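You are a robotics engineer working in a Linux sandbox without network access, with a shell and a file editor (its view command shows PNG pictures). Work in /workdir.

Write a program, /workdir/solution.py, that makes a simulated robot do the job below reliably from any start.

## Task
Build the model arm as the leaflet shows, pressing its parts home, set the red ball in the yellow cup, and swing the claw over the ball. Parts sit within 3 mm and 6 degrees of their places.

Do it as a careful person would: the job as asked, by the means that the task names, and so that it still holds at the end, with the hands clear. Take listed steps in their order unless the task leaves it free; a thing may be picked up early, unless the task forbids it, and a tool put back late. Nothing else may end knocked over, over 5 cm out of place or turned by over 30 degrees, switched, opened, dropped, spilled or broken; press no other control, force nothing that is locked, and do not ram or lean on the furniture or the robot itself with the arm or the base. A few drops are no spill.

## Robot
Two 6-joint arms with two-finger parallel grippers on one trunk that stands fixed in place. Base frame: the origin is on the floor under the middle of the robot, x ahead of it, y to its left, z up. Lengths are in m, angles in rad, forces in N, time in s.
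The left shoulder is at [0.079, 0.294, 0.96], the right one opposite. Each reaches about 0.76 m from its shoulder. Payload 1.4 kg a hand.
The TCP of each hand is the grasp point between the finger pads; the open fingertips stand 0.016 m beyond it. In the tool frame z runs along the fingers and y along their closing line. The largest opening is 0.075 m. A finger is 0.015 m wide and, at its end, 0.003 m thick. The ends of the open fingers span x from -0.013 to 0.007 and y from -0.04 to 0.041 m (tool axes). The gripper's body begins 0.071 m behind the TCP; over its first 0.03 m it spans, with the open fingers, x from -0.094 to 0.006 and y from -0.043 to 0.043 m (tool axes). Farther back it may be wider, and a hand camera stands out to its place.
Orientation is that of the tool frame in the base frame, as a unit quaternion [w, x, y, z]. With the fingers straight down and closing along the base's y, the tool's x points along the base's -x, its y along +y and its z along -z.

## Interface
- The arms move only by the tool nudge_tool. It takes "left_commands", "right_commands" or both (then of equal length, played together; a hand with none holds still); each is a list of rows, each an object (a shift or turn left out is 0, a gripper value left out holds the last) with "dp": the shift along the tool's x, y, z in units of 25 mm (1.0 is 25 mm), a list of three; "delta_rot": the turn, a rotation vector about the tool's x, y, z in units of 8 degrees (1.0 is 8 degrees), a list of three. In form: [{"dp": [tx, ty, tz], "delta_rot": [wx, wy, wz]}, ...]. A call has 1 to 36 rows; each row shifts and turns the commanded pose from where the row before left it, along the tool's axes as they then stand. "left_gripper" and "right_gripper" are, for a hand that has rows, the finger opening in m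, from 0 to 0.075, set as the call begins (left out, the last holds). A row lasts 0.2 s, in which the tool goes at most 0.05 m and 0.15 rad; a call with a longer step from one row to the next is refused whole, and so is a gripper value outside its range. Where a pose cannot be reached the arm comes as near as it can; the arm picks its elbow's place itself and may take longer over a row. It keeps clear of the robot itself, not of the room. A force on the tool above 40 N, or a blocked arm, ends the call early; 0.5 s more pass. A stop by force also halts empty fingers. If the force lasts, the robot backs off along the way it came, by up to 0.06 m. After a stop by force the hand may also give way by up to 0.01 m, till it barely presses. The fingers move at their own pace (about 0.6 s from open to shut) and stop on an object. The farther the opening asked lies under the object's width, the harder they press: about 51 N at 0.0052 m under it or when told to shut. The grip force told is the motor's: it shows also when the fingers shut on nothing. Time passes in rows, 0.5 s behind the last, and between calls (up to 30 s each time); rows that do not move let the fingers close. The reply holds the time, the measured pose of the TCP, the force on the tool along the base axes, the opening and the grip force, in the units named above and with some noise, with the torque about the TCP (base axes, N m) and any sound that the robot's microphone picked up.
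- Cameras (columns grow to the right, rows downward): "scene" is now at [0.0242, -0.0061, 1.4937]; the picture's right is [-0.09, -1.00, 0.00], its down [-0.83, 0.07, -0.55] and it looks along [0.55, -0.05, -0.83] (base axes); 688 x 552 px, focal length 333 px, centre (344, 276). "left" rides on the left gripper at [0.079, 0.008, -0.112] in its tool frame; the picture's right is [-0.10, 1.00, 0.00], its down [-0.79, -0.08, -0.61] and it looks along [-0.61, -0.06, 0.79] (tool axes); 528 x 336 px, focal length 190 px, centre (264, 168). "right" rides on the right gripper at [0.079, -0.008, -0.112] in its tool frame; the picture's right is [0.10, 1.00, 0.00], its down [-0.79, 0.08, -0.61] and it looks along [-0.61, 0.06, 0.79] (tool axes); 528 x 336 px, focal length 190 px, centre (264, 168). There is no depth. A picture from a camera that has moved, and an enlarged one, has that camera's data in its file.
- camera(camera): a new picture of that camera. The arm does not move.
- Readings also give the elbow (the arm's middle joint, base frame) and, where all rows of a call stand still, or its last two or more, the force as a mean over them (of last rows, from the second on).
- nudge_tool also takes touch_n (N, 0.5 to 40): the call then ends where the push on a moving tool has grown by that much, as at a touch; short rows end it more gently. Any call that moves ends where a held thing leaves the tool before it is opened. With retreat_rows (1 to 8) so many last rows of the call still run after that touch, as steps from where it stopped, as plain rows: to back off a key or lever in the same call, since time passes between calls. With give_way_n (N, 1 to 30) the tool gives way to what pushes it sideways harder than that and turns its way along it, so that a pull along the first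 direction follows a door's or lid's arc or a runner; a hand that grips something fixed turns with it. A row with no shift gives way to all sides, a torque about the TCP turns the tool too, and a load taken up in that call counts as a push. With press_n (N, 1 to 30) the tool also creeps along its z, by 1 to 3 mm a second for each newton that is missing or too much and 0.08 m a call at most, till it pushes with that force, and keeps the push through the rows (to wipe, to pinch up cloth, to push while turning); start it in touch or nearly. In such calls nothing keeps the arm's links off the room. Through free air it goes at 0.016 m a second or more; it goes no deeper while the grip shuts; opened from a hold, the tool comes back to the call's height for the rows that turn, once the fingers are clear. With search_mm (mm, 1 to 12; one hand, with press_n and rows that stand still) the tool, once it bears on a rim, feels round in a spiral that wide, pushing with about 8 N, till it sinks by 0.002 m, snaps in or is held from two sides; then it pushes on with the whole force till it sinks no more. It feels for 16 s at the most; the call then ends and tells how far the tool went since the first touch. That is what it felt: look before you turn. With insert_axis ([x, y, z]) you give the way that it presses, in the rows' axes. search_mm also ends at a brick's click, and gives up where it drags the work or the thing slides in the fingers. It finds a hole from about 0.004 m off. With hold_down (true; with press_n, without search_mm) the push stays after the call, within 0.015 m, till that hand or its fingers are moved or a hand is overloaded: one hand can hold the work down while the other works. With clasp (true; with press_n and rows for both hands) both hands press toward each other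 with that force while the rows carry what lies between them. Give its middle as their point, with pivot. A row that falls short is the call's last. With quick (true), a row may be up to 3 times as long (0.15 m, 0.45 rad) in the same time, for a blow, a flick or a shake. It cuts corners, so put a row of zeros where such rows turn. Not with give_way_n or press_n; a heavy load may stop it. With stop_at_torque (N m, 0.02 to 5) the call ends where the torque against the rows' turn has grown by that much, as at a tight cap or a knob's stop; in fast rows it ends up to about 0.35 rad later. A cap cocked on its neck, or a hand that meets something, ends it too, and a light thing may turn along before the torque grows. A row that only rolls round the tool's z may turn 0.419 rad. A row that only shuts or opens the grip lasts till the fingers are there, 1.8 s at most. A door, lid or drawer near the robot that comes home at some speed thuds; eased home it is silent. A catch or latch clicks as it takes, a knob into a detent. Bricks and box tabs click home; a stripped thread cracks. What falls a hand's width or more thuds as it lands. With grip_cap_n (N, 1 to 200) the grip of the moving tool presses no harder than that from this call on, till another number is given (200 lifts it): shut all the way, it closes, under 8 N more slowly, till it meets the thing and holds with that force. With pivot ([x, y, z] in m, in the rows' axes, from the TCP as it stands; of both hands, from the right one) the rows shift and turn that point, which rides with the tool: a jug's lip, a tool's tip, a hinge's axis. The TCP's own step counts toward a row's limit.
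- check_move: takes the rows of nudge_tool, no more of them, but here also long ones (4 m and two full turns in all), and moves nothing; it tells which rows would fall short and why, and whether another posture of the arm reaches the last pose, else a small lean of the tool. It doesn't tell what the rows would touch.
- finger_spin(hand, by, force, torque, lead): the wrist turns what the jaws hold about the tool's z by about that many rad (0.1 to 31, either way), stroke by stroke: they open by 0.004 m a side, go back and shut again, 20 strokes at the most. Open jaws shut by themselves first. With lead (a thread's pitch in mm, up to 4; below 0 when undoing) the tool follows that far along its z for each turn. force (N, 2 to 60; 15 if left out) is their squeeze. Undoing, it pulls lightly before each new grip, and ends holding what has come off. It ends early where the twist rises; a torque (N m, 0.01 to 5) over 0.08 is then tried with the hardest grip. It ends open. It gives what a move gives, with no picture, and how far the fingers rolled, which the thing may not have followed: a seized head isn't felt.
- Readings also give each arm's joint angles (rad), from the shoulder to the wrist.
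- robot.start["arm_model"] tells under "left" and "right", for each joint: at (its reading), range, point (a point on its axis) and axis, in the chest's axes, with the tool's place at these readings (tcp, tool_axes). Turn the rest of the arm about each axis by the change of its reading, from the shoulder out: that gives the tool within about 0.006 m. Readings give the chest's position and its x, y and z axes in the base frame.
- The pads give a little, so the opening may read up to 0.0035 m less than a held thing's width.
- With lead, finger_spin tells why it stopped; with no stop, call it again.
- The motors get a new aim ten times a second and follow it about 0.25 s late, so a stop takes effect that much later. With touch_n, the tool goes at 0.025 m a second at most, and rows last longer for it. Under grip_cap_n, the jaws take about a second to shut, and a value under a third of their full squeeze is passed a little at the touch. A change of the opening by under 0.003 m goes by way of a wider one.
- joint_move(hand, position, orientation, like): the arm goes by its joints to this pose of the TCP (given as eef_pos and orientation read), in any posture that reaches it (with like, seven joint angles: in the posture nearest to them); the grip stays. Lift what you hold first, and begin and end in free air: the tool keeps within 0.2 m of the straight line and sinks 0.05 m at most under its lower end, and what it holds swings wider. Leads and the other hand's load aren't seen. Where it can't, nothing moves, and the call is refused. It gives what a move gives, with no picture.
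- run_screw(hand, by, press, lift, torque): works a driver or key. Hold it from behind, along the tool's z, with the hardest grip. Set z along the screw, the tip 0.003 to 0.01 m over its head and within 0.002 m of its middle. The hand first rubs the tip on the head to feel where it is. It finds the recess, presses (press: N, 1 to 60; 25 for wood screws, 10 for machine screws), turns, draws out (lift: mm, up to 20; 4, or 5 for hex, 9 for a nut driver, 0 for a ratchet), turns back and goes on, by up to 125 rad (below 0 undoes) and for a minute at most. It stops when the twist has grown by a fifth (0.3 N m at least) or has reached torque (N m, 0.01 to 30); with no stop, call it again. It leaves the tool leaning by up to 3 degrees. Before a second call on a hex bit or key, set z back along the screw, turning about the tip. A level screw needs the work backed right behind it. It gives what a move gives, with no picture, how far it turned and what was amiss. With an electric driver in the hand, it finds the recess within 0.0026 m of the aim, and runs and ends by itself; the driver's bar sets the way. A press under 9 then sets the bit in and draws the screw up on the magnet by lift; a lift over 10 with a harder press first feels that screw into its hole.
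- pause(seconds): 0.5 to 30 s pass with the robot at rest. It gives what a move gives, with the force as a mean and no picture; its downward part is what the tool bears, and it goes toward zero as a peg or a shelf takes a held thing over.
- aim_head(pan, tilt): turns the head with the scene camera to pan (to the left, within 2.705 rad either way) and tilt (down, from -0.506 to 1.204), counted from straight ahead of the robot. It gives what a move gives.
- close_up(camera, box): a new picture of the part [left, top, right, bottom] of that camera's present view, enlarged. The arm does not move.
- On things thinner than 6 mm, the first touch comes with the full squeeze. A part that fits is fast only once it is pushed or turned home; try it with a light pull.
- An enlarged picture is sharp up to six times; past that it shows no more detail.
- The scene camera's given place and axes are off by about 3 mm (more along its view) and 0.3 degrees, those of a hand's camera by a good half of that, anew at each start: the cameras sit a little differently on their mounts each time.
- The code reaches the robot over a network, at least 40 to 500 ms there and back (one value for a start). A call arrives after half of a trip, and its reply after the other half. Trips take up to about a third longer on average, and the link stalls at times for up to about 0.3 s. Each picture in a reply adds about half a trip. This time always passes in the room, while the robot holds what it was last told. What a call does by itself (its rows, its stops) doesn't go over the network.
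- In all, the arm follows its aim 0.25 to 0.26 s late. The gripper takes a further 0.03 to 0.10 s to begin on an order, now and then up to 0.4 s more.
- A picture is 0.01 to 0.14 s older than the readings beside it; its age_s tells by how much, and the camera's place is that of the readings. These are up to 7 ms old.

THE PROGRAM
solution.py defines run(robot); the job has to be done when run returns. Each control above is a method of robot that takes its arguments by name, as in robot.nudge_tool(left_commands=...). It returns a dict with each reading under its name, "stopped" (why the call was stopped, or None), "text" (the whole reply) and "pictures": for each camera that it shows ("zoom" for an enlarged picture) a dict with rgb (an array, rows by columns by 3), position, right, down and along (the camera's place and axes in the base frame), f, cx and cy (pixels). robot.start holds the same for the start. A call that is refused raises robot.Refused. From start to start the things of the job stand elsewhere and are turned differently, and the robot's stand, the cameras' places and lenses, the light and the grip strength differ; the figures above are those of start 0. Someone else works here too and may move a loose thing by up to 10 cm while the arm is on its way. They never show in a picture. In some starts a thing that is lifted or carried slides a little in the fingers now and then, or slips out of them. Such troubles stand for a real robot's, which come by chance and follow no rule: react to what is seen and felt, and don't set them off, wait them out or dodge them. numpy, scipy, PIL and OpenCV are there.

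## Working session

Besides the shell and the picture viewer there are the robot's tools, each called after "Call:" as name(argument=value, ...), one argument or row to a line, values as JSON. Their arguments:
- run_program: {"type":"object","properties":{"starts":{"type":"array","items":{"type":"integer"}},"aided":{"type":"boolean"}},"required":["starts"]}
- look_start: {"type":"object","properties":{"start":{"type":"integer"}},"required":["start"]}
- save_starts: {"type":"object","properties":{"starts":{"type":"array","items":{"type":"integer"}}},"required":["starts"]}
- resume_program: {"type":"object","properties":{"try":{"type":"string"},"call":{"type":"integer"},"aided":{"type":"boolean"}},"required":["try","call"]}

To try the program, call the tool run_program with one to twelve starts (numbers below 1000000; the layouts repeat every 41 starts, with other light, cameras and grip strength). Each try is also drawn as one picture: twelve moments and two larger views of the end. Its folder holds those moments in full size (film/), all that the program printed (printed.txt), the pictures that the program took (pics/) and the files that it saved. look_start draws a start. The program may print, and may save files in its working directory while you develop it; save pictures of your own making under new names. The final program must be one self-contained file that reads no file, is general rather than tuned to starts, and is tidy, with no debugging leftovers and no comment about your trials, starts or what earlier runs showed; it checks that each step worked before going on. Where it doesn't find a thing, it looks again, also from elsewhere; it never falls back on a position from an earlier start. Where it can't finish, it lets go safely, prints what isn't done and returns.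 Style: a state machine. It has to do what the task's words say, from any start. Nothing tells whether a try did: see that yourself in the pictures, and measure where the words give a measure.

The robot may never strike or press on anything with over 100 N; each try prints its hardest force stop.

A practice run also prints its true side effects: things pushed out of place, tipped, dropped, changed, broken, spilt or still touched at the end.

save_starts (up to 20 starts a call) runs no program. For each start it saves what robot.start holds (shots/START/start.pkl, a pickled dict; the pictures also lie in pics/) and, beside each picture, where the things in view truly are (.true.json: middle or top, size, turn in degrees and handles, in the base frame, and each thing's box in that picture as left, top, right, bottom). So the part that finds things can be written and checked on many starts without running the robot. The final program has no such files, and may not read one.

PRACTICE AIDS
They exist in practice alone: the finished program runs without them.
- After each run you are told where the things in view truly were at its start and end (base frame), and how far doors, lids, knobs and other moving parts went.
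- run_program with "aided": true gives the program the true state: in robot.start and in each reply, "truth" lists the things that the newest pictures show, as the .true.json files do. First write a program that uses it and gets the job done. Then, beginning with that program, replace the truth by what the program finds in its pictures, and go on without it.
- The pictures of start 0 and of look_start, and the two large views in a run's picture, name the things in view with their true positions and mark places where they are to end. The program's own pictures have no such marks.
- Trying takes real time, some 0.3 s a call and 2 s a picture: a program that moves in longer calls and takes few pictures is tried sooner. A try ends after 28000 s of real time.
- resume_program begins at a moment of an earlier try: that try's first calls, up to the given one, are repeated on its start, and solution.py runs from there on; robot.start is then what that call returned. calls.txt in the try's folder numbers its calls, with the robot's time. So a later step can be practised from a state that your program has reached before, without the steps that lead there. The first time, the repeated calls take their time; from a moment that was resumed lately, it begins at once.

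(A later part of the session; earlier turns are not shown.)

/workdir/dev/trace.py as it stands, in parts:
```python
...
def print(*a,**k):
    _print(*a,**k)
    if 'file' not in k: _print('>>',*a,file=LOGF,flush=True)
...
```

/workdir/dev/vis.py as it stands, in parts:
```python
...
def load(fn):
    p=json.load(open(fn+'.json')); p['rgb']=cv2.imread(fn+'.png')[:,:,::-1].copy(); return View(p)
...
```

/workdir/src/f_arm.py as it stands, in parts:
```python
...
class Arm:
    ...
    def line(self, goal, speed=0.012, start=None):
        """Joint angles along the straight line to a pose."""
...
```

Call:
run_program(
  starts=[0,1,2,3],
)

```text
start 0: the program ran to its end; ended at 252 s after 165 calls; force stops 0; side effects: none; picture: runs/017_start0/film.png
truly, at the start (base frame, m): arm base middle [0.517, -0.199, 0.753], turned -85.0 degrees; counterweight middle [0.419, 0.149, 0.745], turned 146.0 degrees; claw jaw middle [0.602, 0.028, 0.779], turned -90.0 degrees; counterweight middle [0.474, 0.013, 0.75], turned -90.0 degrees; claw jaw middle [0.427, 0.033, 0.757], turned 38.0 degrees; red ball middle [0.512, -0.41, 0.766], turned -107.0 degrees; arm controller middle [0.575, 0.33, 0.761], turned -90.0 degrees; blue-hub motor middle [0.606, 0.242, 0.761], turned -90.0 degrees; ball cup middle [0.545, 0.155, 0.755], turned -90.0 degrees; orange-hub motor middle [0.554, 0.239, 0.766], turned -90.0 degrees; slanted strut middle [0.608, 0.147, 0.787], turned -90.0 degrees; boom middle [0.476, 0.252, 0.767], turned -90.0 degrees; green-hub motor middle [0.472, 0.087, 0.761], turned -90.0 degrees; turntable middle [0.514, -0.154, 0.766], turned to 0.0 degrees (shut 0.0, open 100.0); arm parts board middle [0.54, 0.18, 0.774], turned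 -90.0 degrees; arm leaflet middle [0.745, 0.068, 0.873], turned -90.0 degrees
truly, at the end (base frame, m): arm base middle [0.517, -0.199, 0.753], turned -85.0 degrees; counterweight middle [0.419, 0.149, 0.745], turned 146.0 degrees; claw jaw middle [0.602, 0.028, 0.779], turned -90.0 degrees; counterweight middle [0.474, 0.013, 0.75], turned -90.0 degrees; claw jaw middle [0.427, 0.033, 0.757], turned 38.0 degrees; red ball middle [0.512, -0.41, 0.766], turned -107.0 degrees; arm controller middle [0.575, 0.33, 0.761], turned -90.0 degrees; blue-hub motor middle [0.606, 0.242, 0.761], turned -90.0 degrees; ball cup middle [0.545, 0.155, 0.755], turned -90.0 degrees; orange-hub motor middle [0.554, 0.239, 0.766], turned -90.0 degrees; slanted strut middle [0.608, 0.147, 0.787], turned -90.0 degrees; boom middle [0.476, 0.252, 0.767], turned -90.0 degrees; green-hub motor middle [0.472, 0.087, 0.761], turned -90.0 degrees; arm parts board middle [0.54, 0.18, 0.774], turned -90.0 degrees; link lead second plug middle [0.71, 0.314, 0.744], turned 163.0 degrees; main keyboard first system key middle [0.443, -0.542, 0.757], slid to -0.0 (shut 0.0, open 0.004)
truly, parts that move: turntable turns from 0 (shut) to 100 (open) degrees: 0 at the start, 0 to 0 on the way, 0 at the end; main keyboard first control key slides from 0 (shut) to 4 (open) mm: -0 at the start, -0 to -0 on the way, -0 at the end; main keyboard first shift key slides from 0 (shut) to 4 (open) mm: -0 at the start, -0 to -0 on the way, -0 at the end; main keyboard letter a key slides from 0 (shut) to 4 (open) mm: -0 at the start, -0 to -0 on the way, -0 at the end; main keyboard first system key slides from 0 (shut) to 4 (open) mm: -0 at the start, -0 to -0 on the way, -0 at the end
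/workdir/runs/017_start0
left [-0.03998236  0.18013491  2.05816953  0.54558391  1.59805546  0.94276477] 0.699628492712504

start 1: the program ran to its end; ended at 229 s after 165 calls; force stops 0; side effects: none; picture: runs/017_start1/film.png
truly, at the start (base frame, m): arm base middle [0.522, -0.425, 0.753], turned -2.0 degrees; counterweight middle [0.516, -0.082, 0.75], turned -72.0 degrees; claw jaw middle [0.42, -0.072, 0.756], turned -175.0 degrees; counterweight middle [0.529, -0.214, 0.745], turned -162.0 degrees; claw jaw middle [0.514, -0.292, 0.751], turned 6.0 degrees; red ball middle [0.463, -0.566, 0.766], turned -107.0 degrees; arm controller middle [0.525, 0.18, 0.761], turned -90.0 degrees; blue-hub motor middle [0.562, 0.018, 0.761], turned -69.0 degrees; ball cup middle [0.495, 0.005, 0.755], turned -90.0 degrees; orange-hub motor middle [0.49, 0.092, 0.766], turned -90.0 degrees; slanted strut middle [0.367, 0.069, 0.782], turned 89.0 degrees; boom middle [0.426, 0.102, 0.767], turned -90.0 degrees; green-hub motor middle [0.43, -0.234, 0.756], turned 168.0 degrees; turntable middle [0.477, -0.424, 0.766], turned to 0.0 degrees (shut 0.0, open 100.0); main keyboard grave key middle [0.459, -0.646, 0.757], slid to -0.0 (shut 0.0, open 0.004); main keyboard first control key middle [0.387, -0.669, 0.757], slid to -0.0 (shut 0.0, open 0.004)
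truly, at the end (base frame, m): arm base middle [0.522, -0.425, 0.753], turned -2.0 degrees; counterweight middle [0.516, -0.082, 0.75], turned -72.0 degrees; claw jaw middle [0.42, -0.072, 0.756], turned -175.0 degrees; counterweight middle [0.529, -0.214, 0.745], turned -162.0 degrees; claw jaw middle [0.514, -0.292, 0.751], turned 6.0 degrees; red ball middle [0.463, -0.566, 0.766], turned -107.0 degrees; arm controller middle [0.525, 0.18, 0.761], turned -90.0 degrees; blue-hub motor middle [0.562, 0.018, 0.761], turned -69.0 degrees; ball cup middle [0.495, 0.005, 0.755], turned -90.0 degrees; orange-hub motor middle [0.49, 0.092, 0.766], turned -90.0 degrees; slanted strut middle [0.367, 0.069, 0.782], turned 89.0 degrees; boom middle [0.426, 0.102, 0.767], turned -90.0 degrees; green-hub motor middle [0.43, -0.234, 0.756], turned 168.0 degrees; arm parts board middle [0.49, 0.03, 0.774], turned -90.0 degrees; main keyboard first control key middle [0.387, -0.669, 0.757], slid to -0.0 (shut 0.0, open 0.004); main keyboard first system key middle [0.393, -0.692, 0.757], slid to -0.0 (shut 0.0, open 0.004)
truly, parts that move: turntable turns from 0 (shut) to 100 (open) degrees: 0 at the start, 0 to 0 on the way, 0 at the end; main keyboard grave key slides from 0 (shut) to 4 (open) mm: -0 at the start, -0 to -0 on the way, -0 at the end; main keyboard first control key slides from 0 (shut) to 4 (open) mm: -0 at the start, -0 to -0 on the way, -0 at the end; main keyboard first system key slides from 0 (shut) to 4 (open) mm: -0 at the start, -0 to -0 on the way, -0 at the end; main keyboard first shift key slides from 0 (shut) to 4 (open) mm: -0 at the start, -0 to -0 on the way, -0 at the end
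/workdir/runs/017_start1
left [0.50433209 0.36783131 1.77164572 0.84410559 1.80889551 0.78348393] 0.6717880491174615

start 2: the program ran to its end; ended at 228 s after 165 calls; force stops 0; side effects: none; picture: runs/017_start2/film.png
truly, at the start (base frame, m): arm base middle [0.512, -0.297, 0.753], turned -92.0 degrees; counterweight middle [0.594, -0.024, 0.75], turned 47.0 degrees; claw jaw middle [0.602, -0.072, 0.779], turned -90.0 degrees; counterweight middle [0.419, -0.052, 0.745], turned 21.0 degrees; claw jaw middle [0.654, -0.324, 0.751], turned -170.0 degrees; red ball middle [0.593, -0.517, 0.766], turned -97.0 degrees; arm controller middle [0.575, 0.23, 0.761], turned -90.0 degrees; blue-hub motor middle [0.724, 0.21, 0.763], turned 178.0 degrees; ball cup middle [0.545, 0.055, 0.755], turned -90.0 degrees; orange-hub motor middle [0.54, 0.142, 0.766], turned -90.0 degrees; slanted strut middle [0.608, 0.047, 0.787], turned -90.0 degrees; boom middle [0.476, 0.152, 0.767], turned -90.0 degrees; green-hub motor middle [0.514, -0.015, 0.761], turned -131.0 degrees; turntable middle [0.514, -0.252, 0.766], turned to 0.0 degrees (shut 0.0, open 100.0); arm parts board middle [0.54, 0.08, 0.774], turned -90.0 degrees
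truly, at the end (base frame, m): arm base middle [0.512, -0.297, 0.753], turned -92.0 degrees; counterweight middle [0.594, -0.024, 0.75], turned 47.0 degrees; claw jaw middle [0.602, -0.072, 0.779], turned -90.0 degrees; counterweight middle [0.419, -0.052, 0.745], turned 21.0 degrees; claw jaw middle [0.654, -0.324, 0.751], turned -170.0 degrees; red ball middle [0.593, -0.517, 0.766], turned -97.0 degrees; arm controller middle [0.575, 0.23, 0.761], turned -90.0 degrees; blue-hub motor middle [0.724, 0.21, 0.763], turned 178.0 degrees; ball cup middle [0.545, 0.055, 0.755], turned -90.0 degrees; orange-hub motor middle [0.54, 0.142, 0.766], turned -90.0 degrees; slanted strut middle [0.608, 0.047, 0.787], turned -90.0 degrees; boom middle [0.476, 0.152, 0.767], turned -90.0 degrees; green-hub motor middle [0.514, -0.015, 0.761], turned -131.0 degrees; arm parts board middle [0.54, 0.08, 0.774], turned -90.0 degrees; main keyboard first control key middle [0.437, -0.619, 0.757], slid to -0.0 (shut 0.0, open 0.004); main keyboard first system key middle [0.443, -0.642, 0.757], slid to -0.0 (shut 0.0, open 0.004)
truly, parts that move: turntable turns from 0 (shut) to 100 (open) degrees: 0 at the start, 0 to 0 on the way, 0 at the end; main keyboard first control key slides from 0 (shut) to 4 (open) mm: -0 at the start, -0 to -0 on the way, -0 at the end; main keyboard first system key slides from 0 (shut) to 4 (open) mm: -0 at the start, -0 to -0 on the way, -0 at the end; main keyboard first shift key slides from 0 (shut) to 4 (open) mm: -0 at the start, -0 to -0 on the way, -0 at the end
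/workdir/runs/017_start2
left [0.33579752 0.24514063 1.95247904 0.63784734 1.82991064 0.69505702] 0.6666172915919737

start 3: the program ran to its end; ended at 276 s after 165 calls; force stops 0; side effects: none; picture: runs/017_start3/film.png
truly, at the start (base frame, m): arm base middle [0.397, -0.301, 0.753], turned -88.0 degrees; counterweight middle [0.349, 0.01, 0.75], turned 15.0 degrees; claw jaw middle [0.452, -0.072, 0.779], turned -90.0 degrees; counterweight middle [0.258, 0.045, 0.745], turned 39.0 degrees; claw jaw middle [0.439, -0.021, 0.756], turned -174.0 degrees; red ball middle [0.404, -0.518, 0.766], turned -89.0 degrees; arm controller middle [0.425, 0.23, 0.761], turned -90.0 degrees; blue-hub motor middle [0.456, 0.142, 0.761], turned -90.0 degrees; ball cup middle [0.336, -0.077, 0.755], turned -17.0 degrees; orange-hub motor middle [0.407, 0.135, 0.766], turned -81.0 degrees; slanted strut middle [0.458, 0.047, 0.787], turned -90.0 degrees; boom middle [0.326, 0.152, 0.767], turned -90.0 degrees; green-hub motor middle [0.276, -0.287, 0.756], turned -99.0 degrees; arm parts board middle [0.39, 0.08, 0.774], turned -90.0 degrees; turntable middle [0.395, -0.256, 0.766], turned to 0.0 degrees (shut 0.0, open 100.0); arm leaflet middle [0.595, -0.032, 0.873], turned -90.0 degrees
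truly, at the end (base frame, m): arm base middle [0.397, -0.301, 0.753], turned -88.0 degrees; counterweight middle [0.349, 0.01, 0.75], turned 15.0 degrees; claw jaw middle [0.452, -0.072, 0.779], turned -90.0 degrees; counterweight middle [0.258, 0.045, 0.745], turned 39.0 degrees; claw jaw middle [0.439, -0.021, 0.756], turned -174.0 degrees; red ball middle [0.404, -0.518, 0.766], turned -89.0 degrees; arm controller middle [0.425, 0.23, 0.761], turned -90.0 degrees; blue-hub motor middle [0.456, 0.142, 0.761], turned -90.0 degrees; ball cup middle [0.336, -0.077, 0.755], turned -17.0 degrees; orange-hub motor middle [0.407, 0.135, 0.766], turned -81.0 degrees; slanted strut middle [0.458, 0.047, 0.787], turned -90.0 degrees; boom middle [0.326, 0.152, 0.767], turned -90.0 degrees; green-hub motor middle [0.276, -0.287, 0.756], turned -99.0 degrees; turntable middle [0.395, -0.256, 0.766], turned to 0.0 degrees (shut 0.0, open 100.0); arm parts board middle [0.39, 0.08, 0.774], turned -90.0 degrees; arm leaflet middle [0.595, -0.032, 0.873], turned -90.0 degrees
truly, parts that move: turntable turns from 0 (shut) to 100 (open) degrees: 0 at the start, 0 to 0 on the way, 0 at the end; main keyboard first shift key slides from 0 (shut) to 4 (open) mm: -0 at the start, -0 to -0 on the way, -0 at the end; main keyboard caps lock key slides from 0 (shut) to 4 (open) mm: -0 at the start, -0 to -0 on the way, -0 at the end; main keyboard tab key slides from 0 (shut) to 4 (open) mm: -0 at the start, -0 to -0 on the way, -0 at the end
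/workdir/runs/017_start3
right [0.47660259 0.39112343 1.74790735 0.84327093 1.68282122 1.33867749] 0.6926190685184548
```

```bash
cd /workdir && cat > /tmp/j.py <<'P'
import pickle,numpy as np,cv2
np.set_printoptions(precision=1,suppress=True,linewidth=200)
rows=[]
for s in range(4):
    side,q,L=pickle.load(open('runs/017_start%d/log.pkl'%s,'rb')); st=[l for l in L if l[0]=='stair']; row=[]
    for j in range(6):
        im=np.full((230,230,3),255,np.uint8); F=[11,33,17.5,23,20,15][j]*1e-3; k=100/(2.3*F)
        cv2.line(im,(115,0),(115,230),(220,220,220)); cv2.line(im,(0,115),(230,115),(220,220,220))
        P=np.array([(115+k*(l[1][-1][j]-q[j]),115-k*(l[2][j]-q[j])) for l in st]).astype(np.int32)
        cv2.polylines(im,[P],False,(255,150,0)); [cv2.circle(im,tuple(map(int,p)),1,(0,0,0),-1) for p in P]
        cv2.line(im,(10,220),(10+int(k*.01),220),(0,0,255),2); cv2.putText(im,'s%d j%d'%(s,j),(5,15),0,.45,(0,0,0)); row.append(im)
    rows.append(np.hstack(row))
cv2.imwrite('/tmp/m.png',np.vstack(rows))
P
python3 /tmp/j.py
```

```text
(no output)
```

View /tmp/m.png

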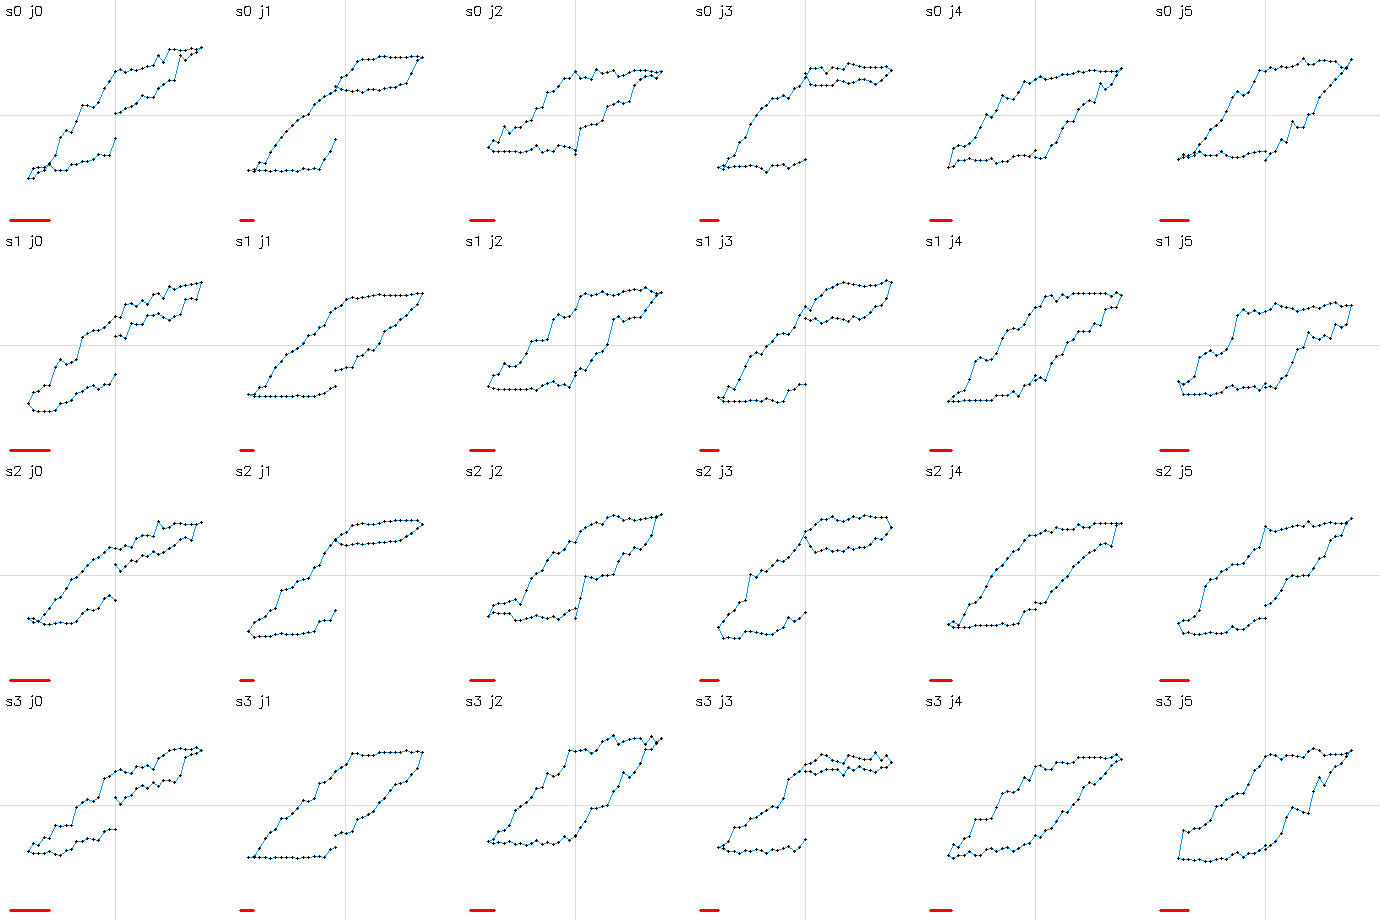

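```bash
cd /workdir && cat > /tmp/j2.py <<'P'
import pickle,numpy as np,cv2
np.set_printoptions(precision=1,suppress=True,linewidth=200)
F=np.array([11,33,17.5,23,20,15])*1e-3; FL=np.array([.35,.03,.035,.07,.11,.08]); sag=np.array([0,-7,0,0,0,0])*1e-3
rows=[]
for s in range(4):
    side,q,L=pickle.load(open('runs/017_start%d/log.pkl'%s,'rb')); link=[l[2]-FL*(l[1][-1]-l[2]) for l in L]; row=[]
    for j in range(6):
        im=np.full((230,230,3),255,np.uint8); k=100/(1.3*F[j]+.018); ky=4000
        cv2.line(im,(115,0),(115,230),(220,220,220)); cv2.line(im,(0,115),(230,115),(220,220,220))
        for i,l in enumerate(L):
            c={'step':(0,0,0),'pulse1':(0,0,255),'pulse2':(0,160,0)}.get(l[0])
            if c: cv2.circle(im,(int(115+k*(l[1][0][j]-link[i-1][j]-sag[j])),int(115-ky*(link[i][j]-link[i-1][j]))),2,c,-1)
        cv2.line(im,(10,220),(10+int(k*.01),220),(0,0,255),2); cv2.line(im,(10,220),(10,220-int(ky*.01)),(0,0,255),2); cv2.putText(im,'s%d j%d'%(s,j),(5,15),0,.45,(0,0,0)); row.append(im)
    rows.append(np.hstack(row))
    print('start',s,'creep in hold',np.array([link[i]-link[i-1] for i,l in enumerate(L) if l[0]=='hold']).std(0)*1e3,'centre',np.array([link[i]-link[i-1] for i,l in enumerate(L) if l[0]=='centre']).std(0)*1e3)
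    for tag in('dither1_6','dither2_6','dither1_10','dither2_10'):
        e=np.array([link[i]-l[1][-1]+sag for i,l in enumerate(L) if l[0]==tag])*1e3; print('  ',tag,e.mean(0),e.std(0,ddof=1))
cv2.imwrite('/tmp/m.png',np.vstack(rows))
P
python3 /tmp/j2.py
```

```text
start 0 creep in hold [0.8 1.3 1.3 2.4 1.6 2. ] centre [1.4 0.9 1.7 2.  1.5 0.6]
   dither1_6 [-0.5 -8.1  4.3  3.8  1.3 -0.3] [1.9 4.3 5.7 2.3 2.2 2. ]
   dither2_6 [ 1.  -1.7  7.5 -4.4 -0.4 -2.8] [1.1 3.6 4.  3.8 2.2 2.4]
   dither1_10 [ 1.1 -3.8  5.8  3.3  1.2 -2. ] [2.2 2.9 4.7 2.8 1.5 1. ]
   dither2_10 [-0.9 -5.7  5.9 -0.5  0.2 -0.3] [3.7 3.9 5.2 2.6 1.6 2.1]
start 1 creep in hold [1.4 2.  2.6 2.8 3.3 3.5] centre [1.  1.5 1.9 2.  1.  1.2]
   dither1_6 [-0.6 -1.9  7.5 -3.6  1.  -0.8] [0.7 3.3 2.9 2.1 1.4 2. ]
   dither2_6 [ 0.3 -0.7  5.2 -4.8  0.8 -0.2] [0.8 2.  4.  1.7 1.5 1.1]
   dither1_10 [ 0.7 -3.7  7.3 -4.   0.1 -1.5] [1.7 1.8 2.4 3.8 1.9 1.4]
   dither2_10 [-1.3 -1.   3.4 -4.7 -1.9 -0.9] [0.9 3.3 2.8 3.1 1.1 1.8]
start 2 creep in hold [1.1 2.4 1.7 4.  2.3 2.7] centre [1.2 1.  1.6 2.1 1.3 1.2]
   dither1_6 [ 0.2 -7.8  6.8 -0.9  2.8 -1.7] [2.9 5.7 4.7 1.8 1.9 2.1]
   dither2_6 [-1.  -3.3  4.6 -1.4  2.1  1.2] [3.8 4.8 6.2 5.1 3.1 2.4]
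   dither1_10 [-0.  -5.6  0.7  3.   2.5  1.9] [2.1 3.2 4.1 0.8 1.6 1.7]
   dither2_10 [-0.6 -4.   1.5  0.9  3.3 -0.1] [3.1 4.1 3.6 3.7 2.8 4.2]
start 3 creep in hold [2.1 2.6 1.6 2.8 3.1 1.8] centre [1.7 1.1 2.  2.3 1.3 1. ]
   dither1_6 [ 2.5 -5.8  7.1  2.5  1.5  0.4] [2.9 3.3 4.9 2.2 1.3 2.8]
   dither2_6 [ 2.5 -3.4  5.6 -0.6  0.8  2.4] [4.1 3.9 2.4 4.5 1.7 3.3]
   dither1_10 [ 1.  -4.5  4.8  1.1  0.1  0.5] [2.1 1.  1.9 2.4 1.7 0.9]
   dither2_10 [ 2.1 -4.4  3.6  0.3 -0.   2. ] [1.7 3.6 4.9 3.2 1.4 1.5]
```

View /tmp/m.png

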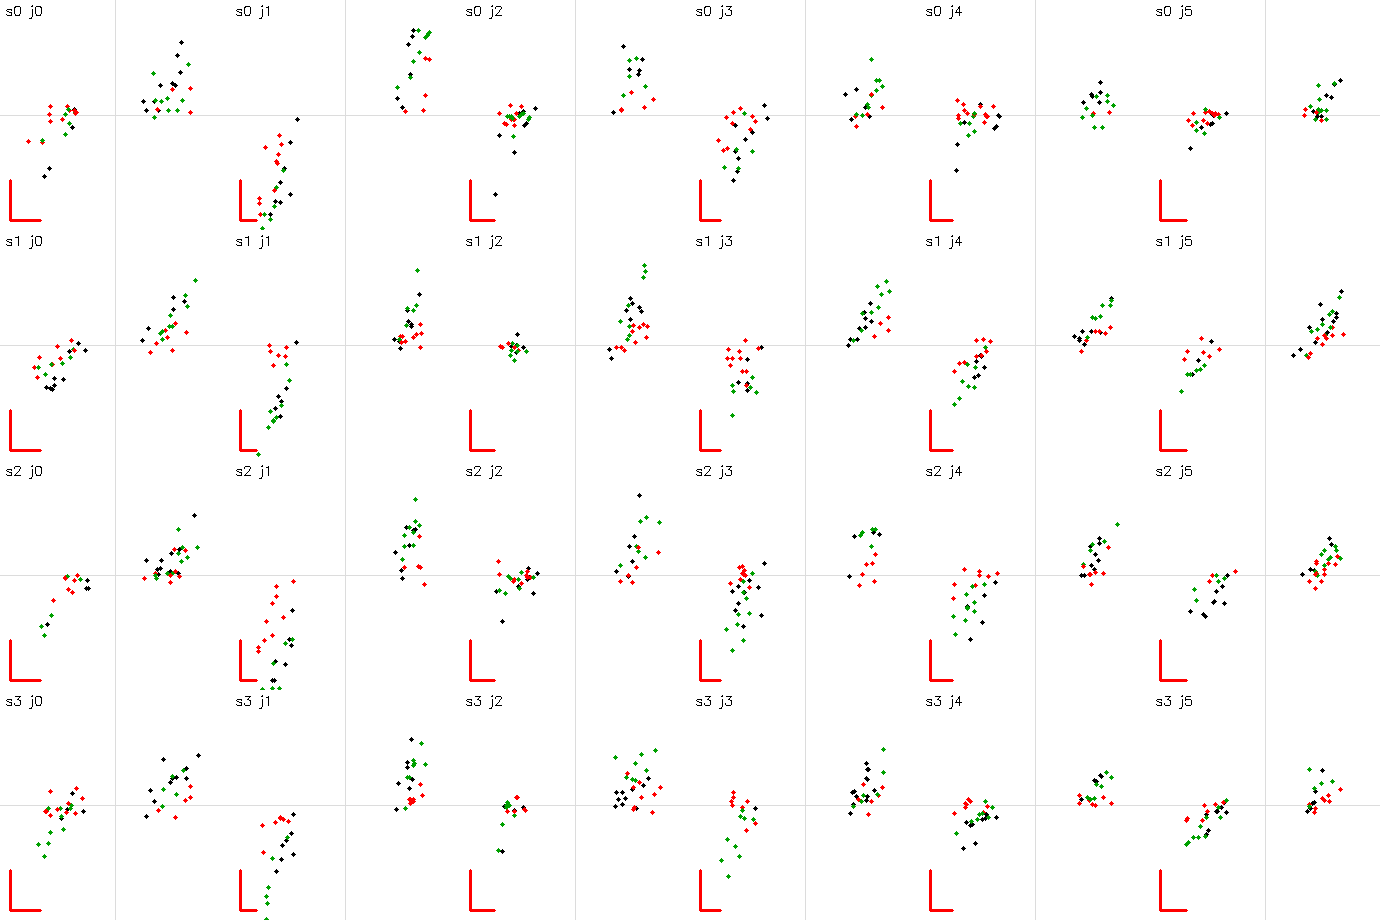

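```bash
cd /workdir && ls runs/003_start0/pics runs/002_start1 runs/004_start0/pics runs/005_start0/pics runs/006_start0/pics pics | tr '\n' ' ' | sed 's/[0-9a-z_]*\.json//g' | cut -c1-1500; python3 - <<'P'
import glob,cv2,numpy as np
fs=sorted(glob.glob('/workdir/runs/003_start0/pics/*zoom.png'))[:12]
ims=[cv2.resize(cv2.imread(f),(344,276)) for f in fs]
while len(ims)%4: ims.append(ims[0]*0)
cv2.imwrite('/tmp/m.png',np.vstack([np.hstack(ims[i:i+4]) for i in range(0,len(ims),4)]))
P
```

```text
pics:  runs/002_start1: pics  runs/003_start0/pics:  000_left.png  000_right.png  000_scene.png  004_scene.png  005_zoom.png  006_zoom.png  007_zoom.png  008_zoom.png  009_zoom.png  011_scene.png  012_zoom.png  013_zoom.png  014_zoom.png  runs/004_start0/pics:  000_left.png  000_right.png  000_scene.png  runs/005_start0/pics:  000_left.png  000_right.png  000_scene.png  004_scene.png  005_zoom.png  006_zoom.png  007_zoom.png  008_zoom.png  009_zoom.png  010_zoom.png  011_zoom.png  012_zoom.png  runs/006_start0/pics:  000_left.png  000_right.png  000_scene.png 
```

View /tmp/m.png

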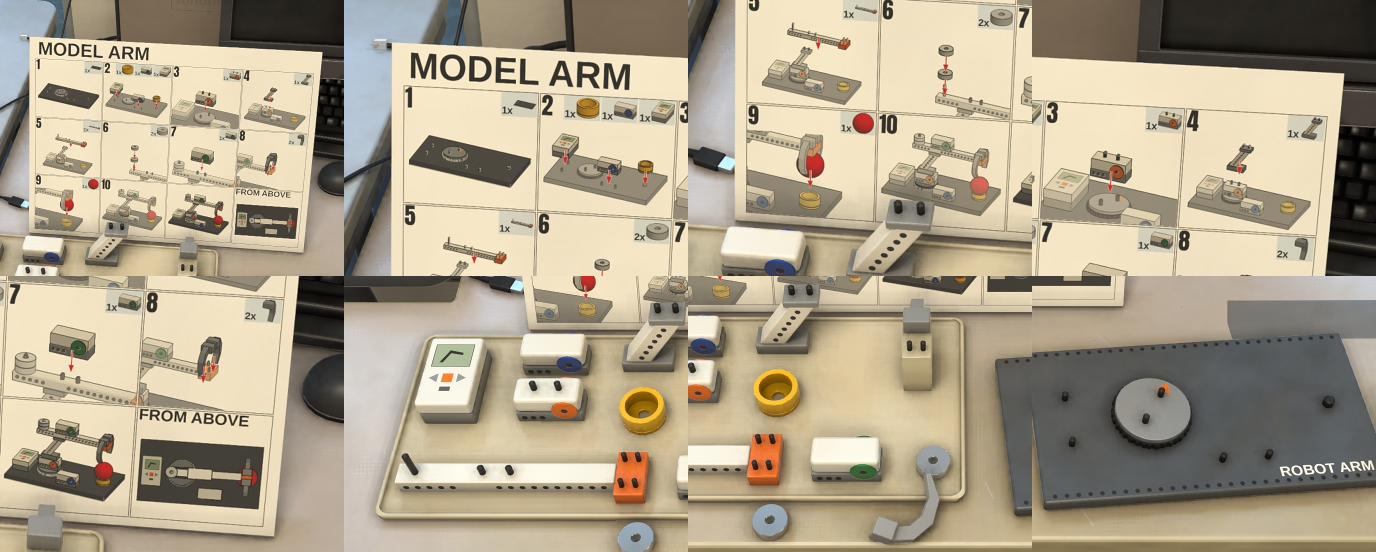

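```bash
cd /workdir
cat > /tmp/j3.py <<'P'
import pickle,numpy as np
np.set_printoptions(precision=1,suppress=True,linewidth=200)
FL=np.array([.35,.03,.035,.07,.11,.08])
for s in range(4):
    side,q,L=pickle.load(open('runs/017_start%d/log.pkl'%s,'rb')); link=[l[2]-FL*(l[1][-1]-l[2]) for l in L]; out=[]
    for tags in(('step',),('pulse2',)):
      for sg in(1,-1):
        out.append(np.array([np.mean([l[1][0][j]-link[i][j] for i,l in enumerate(L) if l[0] in tags and sg*(link[i][j]-link[i-1][j])>.003] or [np.nan]) for j in range(6)])*1e3)
    print(s,'step sag',(out[0]+out[1])/2,'band',(out[0]-out[1])/2,' pulse2 sag',(out[2]+out[3])/2,'band',(out[2]-out[3])/2)
P
python3 /tmp/j3.py; cat dev/truthworld.py dev/t_plan.py dev/t_why.py dev/t_survey.py
```

```text
0 step sag [-0.2 -5.2 -3.1 -2.3  0.4 -0.4] band [ 8.3 22.3 14.8 18.5 20.9 19.7]  pulse2 sag [-1.5 -3.6 -2.9  2.5 14.9 -2. ] band [12.4 25.4 16.7 23.5 11.1 17.9]
1 step sag [-0.5 -2.9 16.2  1.3  1.7 -2. ] band [ 9.4 29.1 -1.9 21.4 20.2 18.5]  pulse2 sag [-1.3 -4.5 -4.4  2.6  0.3 -1.5] band [13.3 28.4 16.4 20.7 20.7 18. ]
2 step sag [ 2.3 -1.5 -2.7 -0.4  2.5  1.6] band [ 8.9 23.4 16.7 21.2 18.  14.5]  pulse2 sag [ 3.2 -1.  -2.4  0.3 -0.3 -0.8] band [12.8 23.6 21.  20.1 20.9 20.4]
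3 step sag [-1.2 -4.7  0.7  nan  0.6 -0.2] band [12.9 27.3 18.5  nan 20.6 14.4]  pulse2 sag [-0.  -2.8 -3.4  1.8  0.8 -1.6] band [12.2 28.5 18.9 24.8 23.4 16. ]
TN={'arm base':'base','arm controller':'controller','arm leaflet':'leaflet','arm parts board':'board','ball cup':'cup','blue-hub motor':'blue','boom':'boom','claw jaw':'jaw','counterweight':'weight','green-hub motor':'green','orange-hub motor':'orange','red ball':'ball','slanted strut':'strut','turntable':'turntable'}
def bbox_mid(shape):
    k=shape.skin; return ((k[:,:3]-k[:,3:]).min(0)+(k[:,:3]+k[:,3:]).max(0))/2
def truth_bodies(things):
    out=[];seen=set()
    for t in things:
        n=TN.get(t['name'])
        if not n or (n,tuple(t['centre'])) in seen or n=='turntable': continue
        seen.add((n,tuple(t['centre']))); sh=KINDS[n].shape; R=rot(EZ*t['yaw']*DEG); c=np.array(t['centre'])
        if n=='jaw' and t['tilt']>30: R=R@rot(EY*t['tilt']*DEG)
        T=pose(c-R@bbox_mid(sh),R)
        if n=='ball': T=pose(c-EZ*.026)
        if n=='leaflet': T=pose((c[0]-.193/2,c[1],.74),R)
        if n not in('jaw','leaflet'): T[2,3]=.74 if T[2,3]<.7425 else .745
        out.append(Body(n,sh,T))
        if n=='base': out.append(Body('turntable',KINDS['turntable'].shape,T@TURNTABLE_AXIS@flat_pose(0,0,0,55*DEG)))
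    return out
exec(open('dev/vis.py').read())
class R: pass
def desc(h):
    T=h.T; return '%s(%.0f,%.0f,%.0f)t%.0f/g%.0f%s c%.1f'%(h.arm.hand[0].upper(),*(h.part[:2,3]*1000),(h.part[2,3]-w.floor)*1000,np.degrees(np.arccos(-T[2,2])),h.gape*1000,'L' if h.lean else '',h.cost)
LIM=float(os.environ.get('LIM',7))
for s in map(int,sys.argv[1:]):
    r=R(); r.start=pickle.load(open('shots/%d/start.pkl'%s,'rb')); w=world(s); arms=[Arm(r,h) for h in('left','right')]
    print('== start',s); T0=time.time()
    while w.to_do():
        st=w.to_do()[0]; t0=time.time(); out=st.name[:8]; c=0; part=None
        for it in range(10):
            if not [b for b in w.loose+w.carried if b.name==st.kind]: out+=' missing'; c=99; break
            part,route=next_route(w,arms,{}); c=max(c,route.cost)
            if route.state is None: out+=' NONE'; break
            h=route.holds[-1]; out+=' %s%s %s'%(route.state.name[:4],'' if part.name==st.kind else ':'+part.name,' '.join(map(desc,route.holds)))
            for a in arms: a.load=None
            if route.state==State.MOUNT: break
            if route.state==State.STAGE: part.T=h.part; w.loose.append(part); w.carried=[]
            else: h.arm.grip=inverse(h.grasp.T); h.arm.grasp=h.grasp; h.arm.load=part; w.carried=[part]; w.loose=[b for b in w.loose if b is not part]
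        if c>LIM: print('%.1f'%c,out,'%.0fs'%(time.time()-t0),flush=True)
        for a in arms: a.load=None
        w.carried=[]; w.loose=[b for b in w.loose if b is not part]; w.model[st.name]=Body(st.kind,KINDS[st.kind].shape,w.seat(st))
    print('total %.0fs'%(time.time()-T0))
exec(open('dev/vis.py').read())
class R: pass
def setup(s,upto):
    r=R(); r.start=pickle.load(open('shots/%d/start.pkl'%s,'rb')); w=world(s); arms=[Arm(r,h) for h in('left','right')]
    for st in STEPS[:upto]:
        parts=sorted([b for b in w.loose if b.name==st.kind],key=lambda b:b.T[0,3])
        if parts: part=parts[0]; w.loose.remove(part); part.T=w.seat(st); w.model[st.name]=part
    return w,arms
def why(w,arms,part,st,T,picking,fits=False):
    ro=Router(w,arms,part,st,{}); cl=[c for c in ro.clasps if c[1].fits or not fits]; out=''
    H=ro.holds(cl,T,picking)
    for a in arms:
        n=sum(any(reach_cost(a.chain,Hold.tool(T@t,g.T,l))<np.inf and Hold.tool(T@t,g.T,l)[2,2]<-.4 for t in ro.kind.turns for l in ((0,-12,12) if picking else (0,))) for b,g in cl if b is a)
        c=[h.cost for (b,g),h in H.items() if b is a]; out+=' %s reach %d ok %d best %.1f'%(a.hand[0],n,len(c),min(c+[99]))
    return out
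if __name__=='__main__':
  for a in sys.argv[1:]:
    s,k=map(int,a.split(':')); st=STEPS[k]; w,arms=setup(s,k); part=sorted([b for b in w.loose if b.name==st.kind],key=lambda b:b.T[0,3])[0]
    print(a,st.name,(part.middle*1000).round(),'pick',why(w,arms,part,st,part.T,True),'| seat',(w.seat(st)[:2,3]*1000).round(),why(w,arms,part,st,w.seat(st),False,True),end=' ')
    w,arms=setup(s,0); part=min([b for b in w.loose if b.name==st.kind],key=lambda b:norm(b.middle-part.middle)); print('| early',why(w,arms,part,st,part.T,True),flush=True)
exec(open('dev/vis.py').read()); exec(open('dev/truthworld.py').read())
_s=Finder.search; LOG=[]
def s2(self,n,r,*a):
    x=_s(self,n,r,*a); LOG.append('%s%s %.2f'%(n[:4],'+' if len(r)>1 else '',x[0])); return x
Finder.search=s2
for s in map(int,sys.argv[1:]):
    LOG.clear(); r='runs/009_start%d'%s; t0=time.time(); w=World(); F=Finder(tiles(r),w,(.24,.76,-.66,.44)); tb=truth_bodies(truth(r)); m=F.survey(); t1=time.time()
    bad=[]
    for t in tb:
        c=[b for b in w.bodies() if b.name==t.name and norm((b.middle-t.middle)[:2])<.022]
        if not c: bad.append(t.name)
        elif t.name not in('jaw','cup','weight','ball','turntable') and abs(gap(t.T,c[0].T)[5])>.1: bad.append(t.name+' yaw')
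    print(s,'%.0fs'%(t1-t0),'missing',m,'BAD',bad,'tt %.1f'%np.degrees(gap(w.model['base'].T,w.model['turntable'].T)[5]),len(w.clutter),[l for l in LOG if float(l.split()[1])<.6],end=' ')
    pickle.dump((w.floor,[(b.name,b.T) for b in w.loose],{n:b.T for n,b in w.model.items()},[(b.shape.solids[0]['corners']) for b in w.clutter]),open('dev/world%d.pkl'%s,'wb'))
    im=draw(F.view,w.loose+list(w.model.values()),s=1)
    for b in w.clutter: c=b.shape.solids[0]['corners']; cv2.polylines(im,[F.view.project(c[:len(c)//2]).astype(np.int32)],True,(0,255,255),3)
    cv2.imwrite('/tmp/s%d.png'%s,im); t0=time.time(); F.survey(); print('again %.0fs'%(time.time()-t0))
```

```bash
cd /workdir && ls && wc -l src/*.py && cat mk.sh
```

```text
__pycache__
bak
dev
mk.sh
pics
runs
shots
solution.py
src
start0
tab.py
tab2.py
    87 src/a_geometry.py
   186 src/b_shapes.py
   272 src/c_parts.py
   281 src/d_vision.py
    75 src/e_kinematics.py
   239 src/f_arm.py
    60 src/g_world.py
   228 src/h_survey.py
   181 src/i_plan.py
   326 src/j_skills.py
   281 src/k_routes.py
   124 src/l_job.py
  2340 total
#!/bin/sh
# mk.sh [dev files...] : concatenate sources (and dev files) into solution.py
cd /workdir; python3 - "$@" <<'P'
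import sys,glob
open('solution.py','w').write('\n\n'.join(open(f).read().rstrip('\n')+'\n' for f in sorted(glob.glob('src/[a-z]_*.py'))+sys.argv[1:]))
P
python3 -m py_compile solution.py
```

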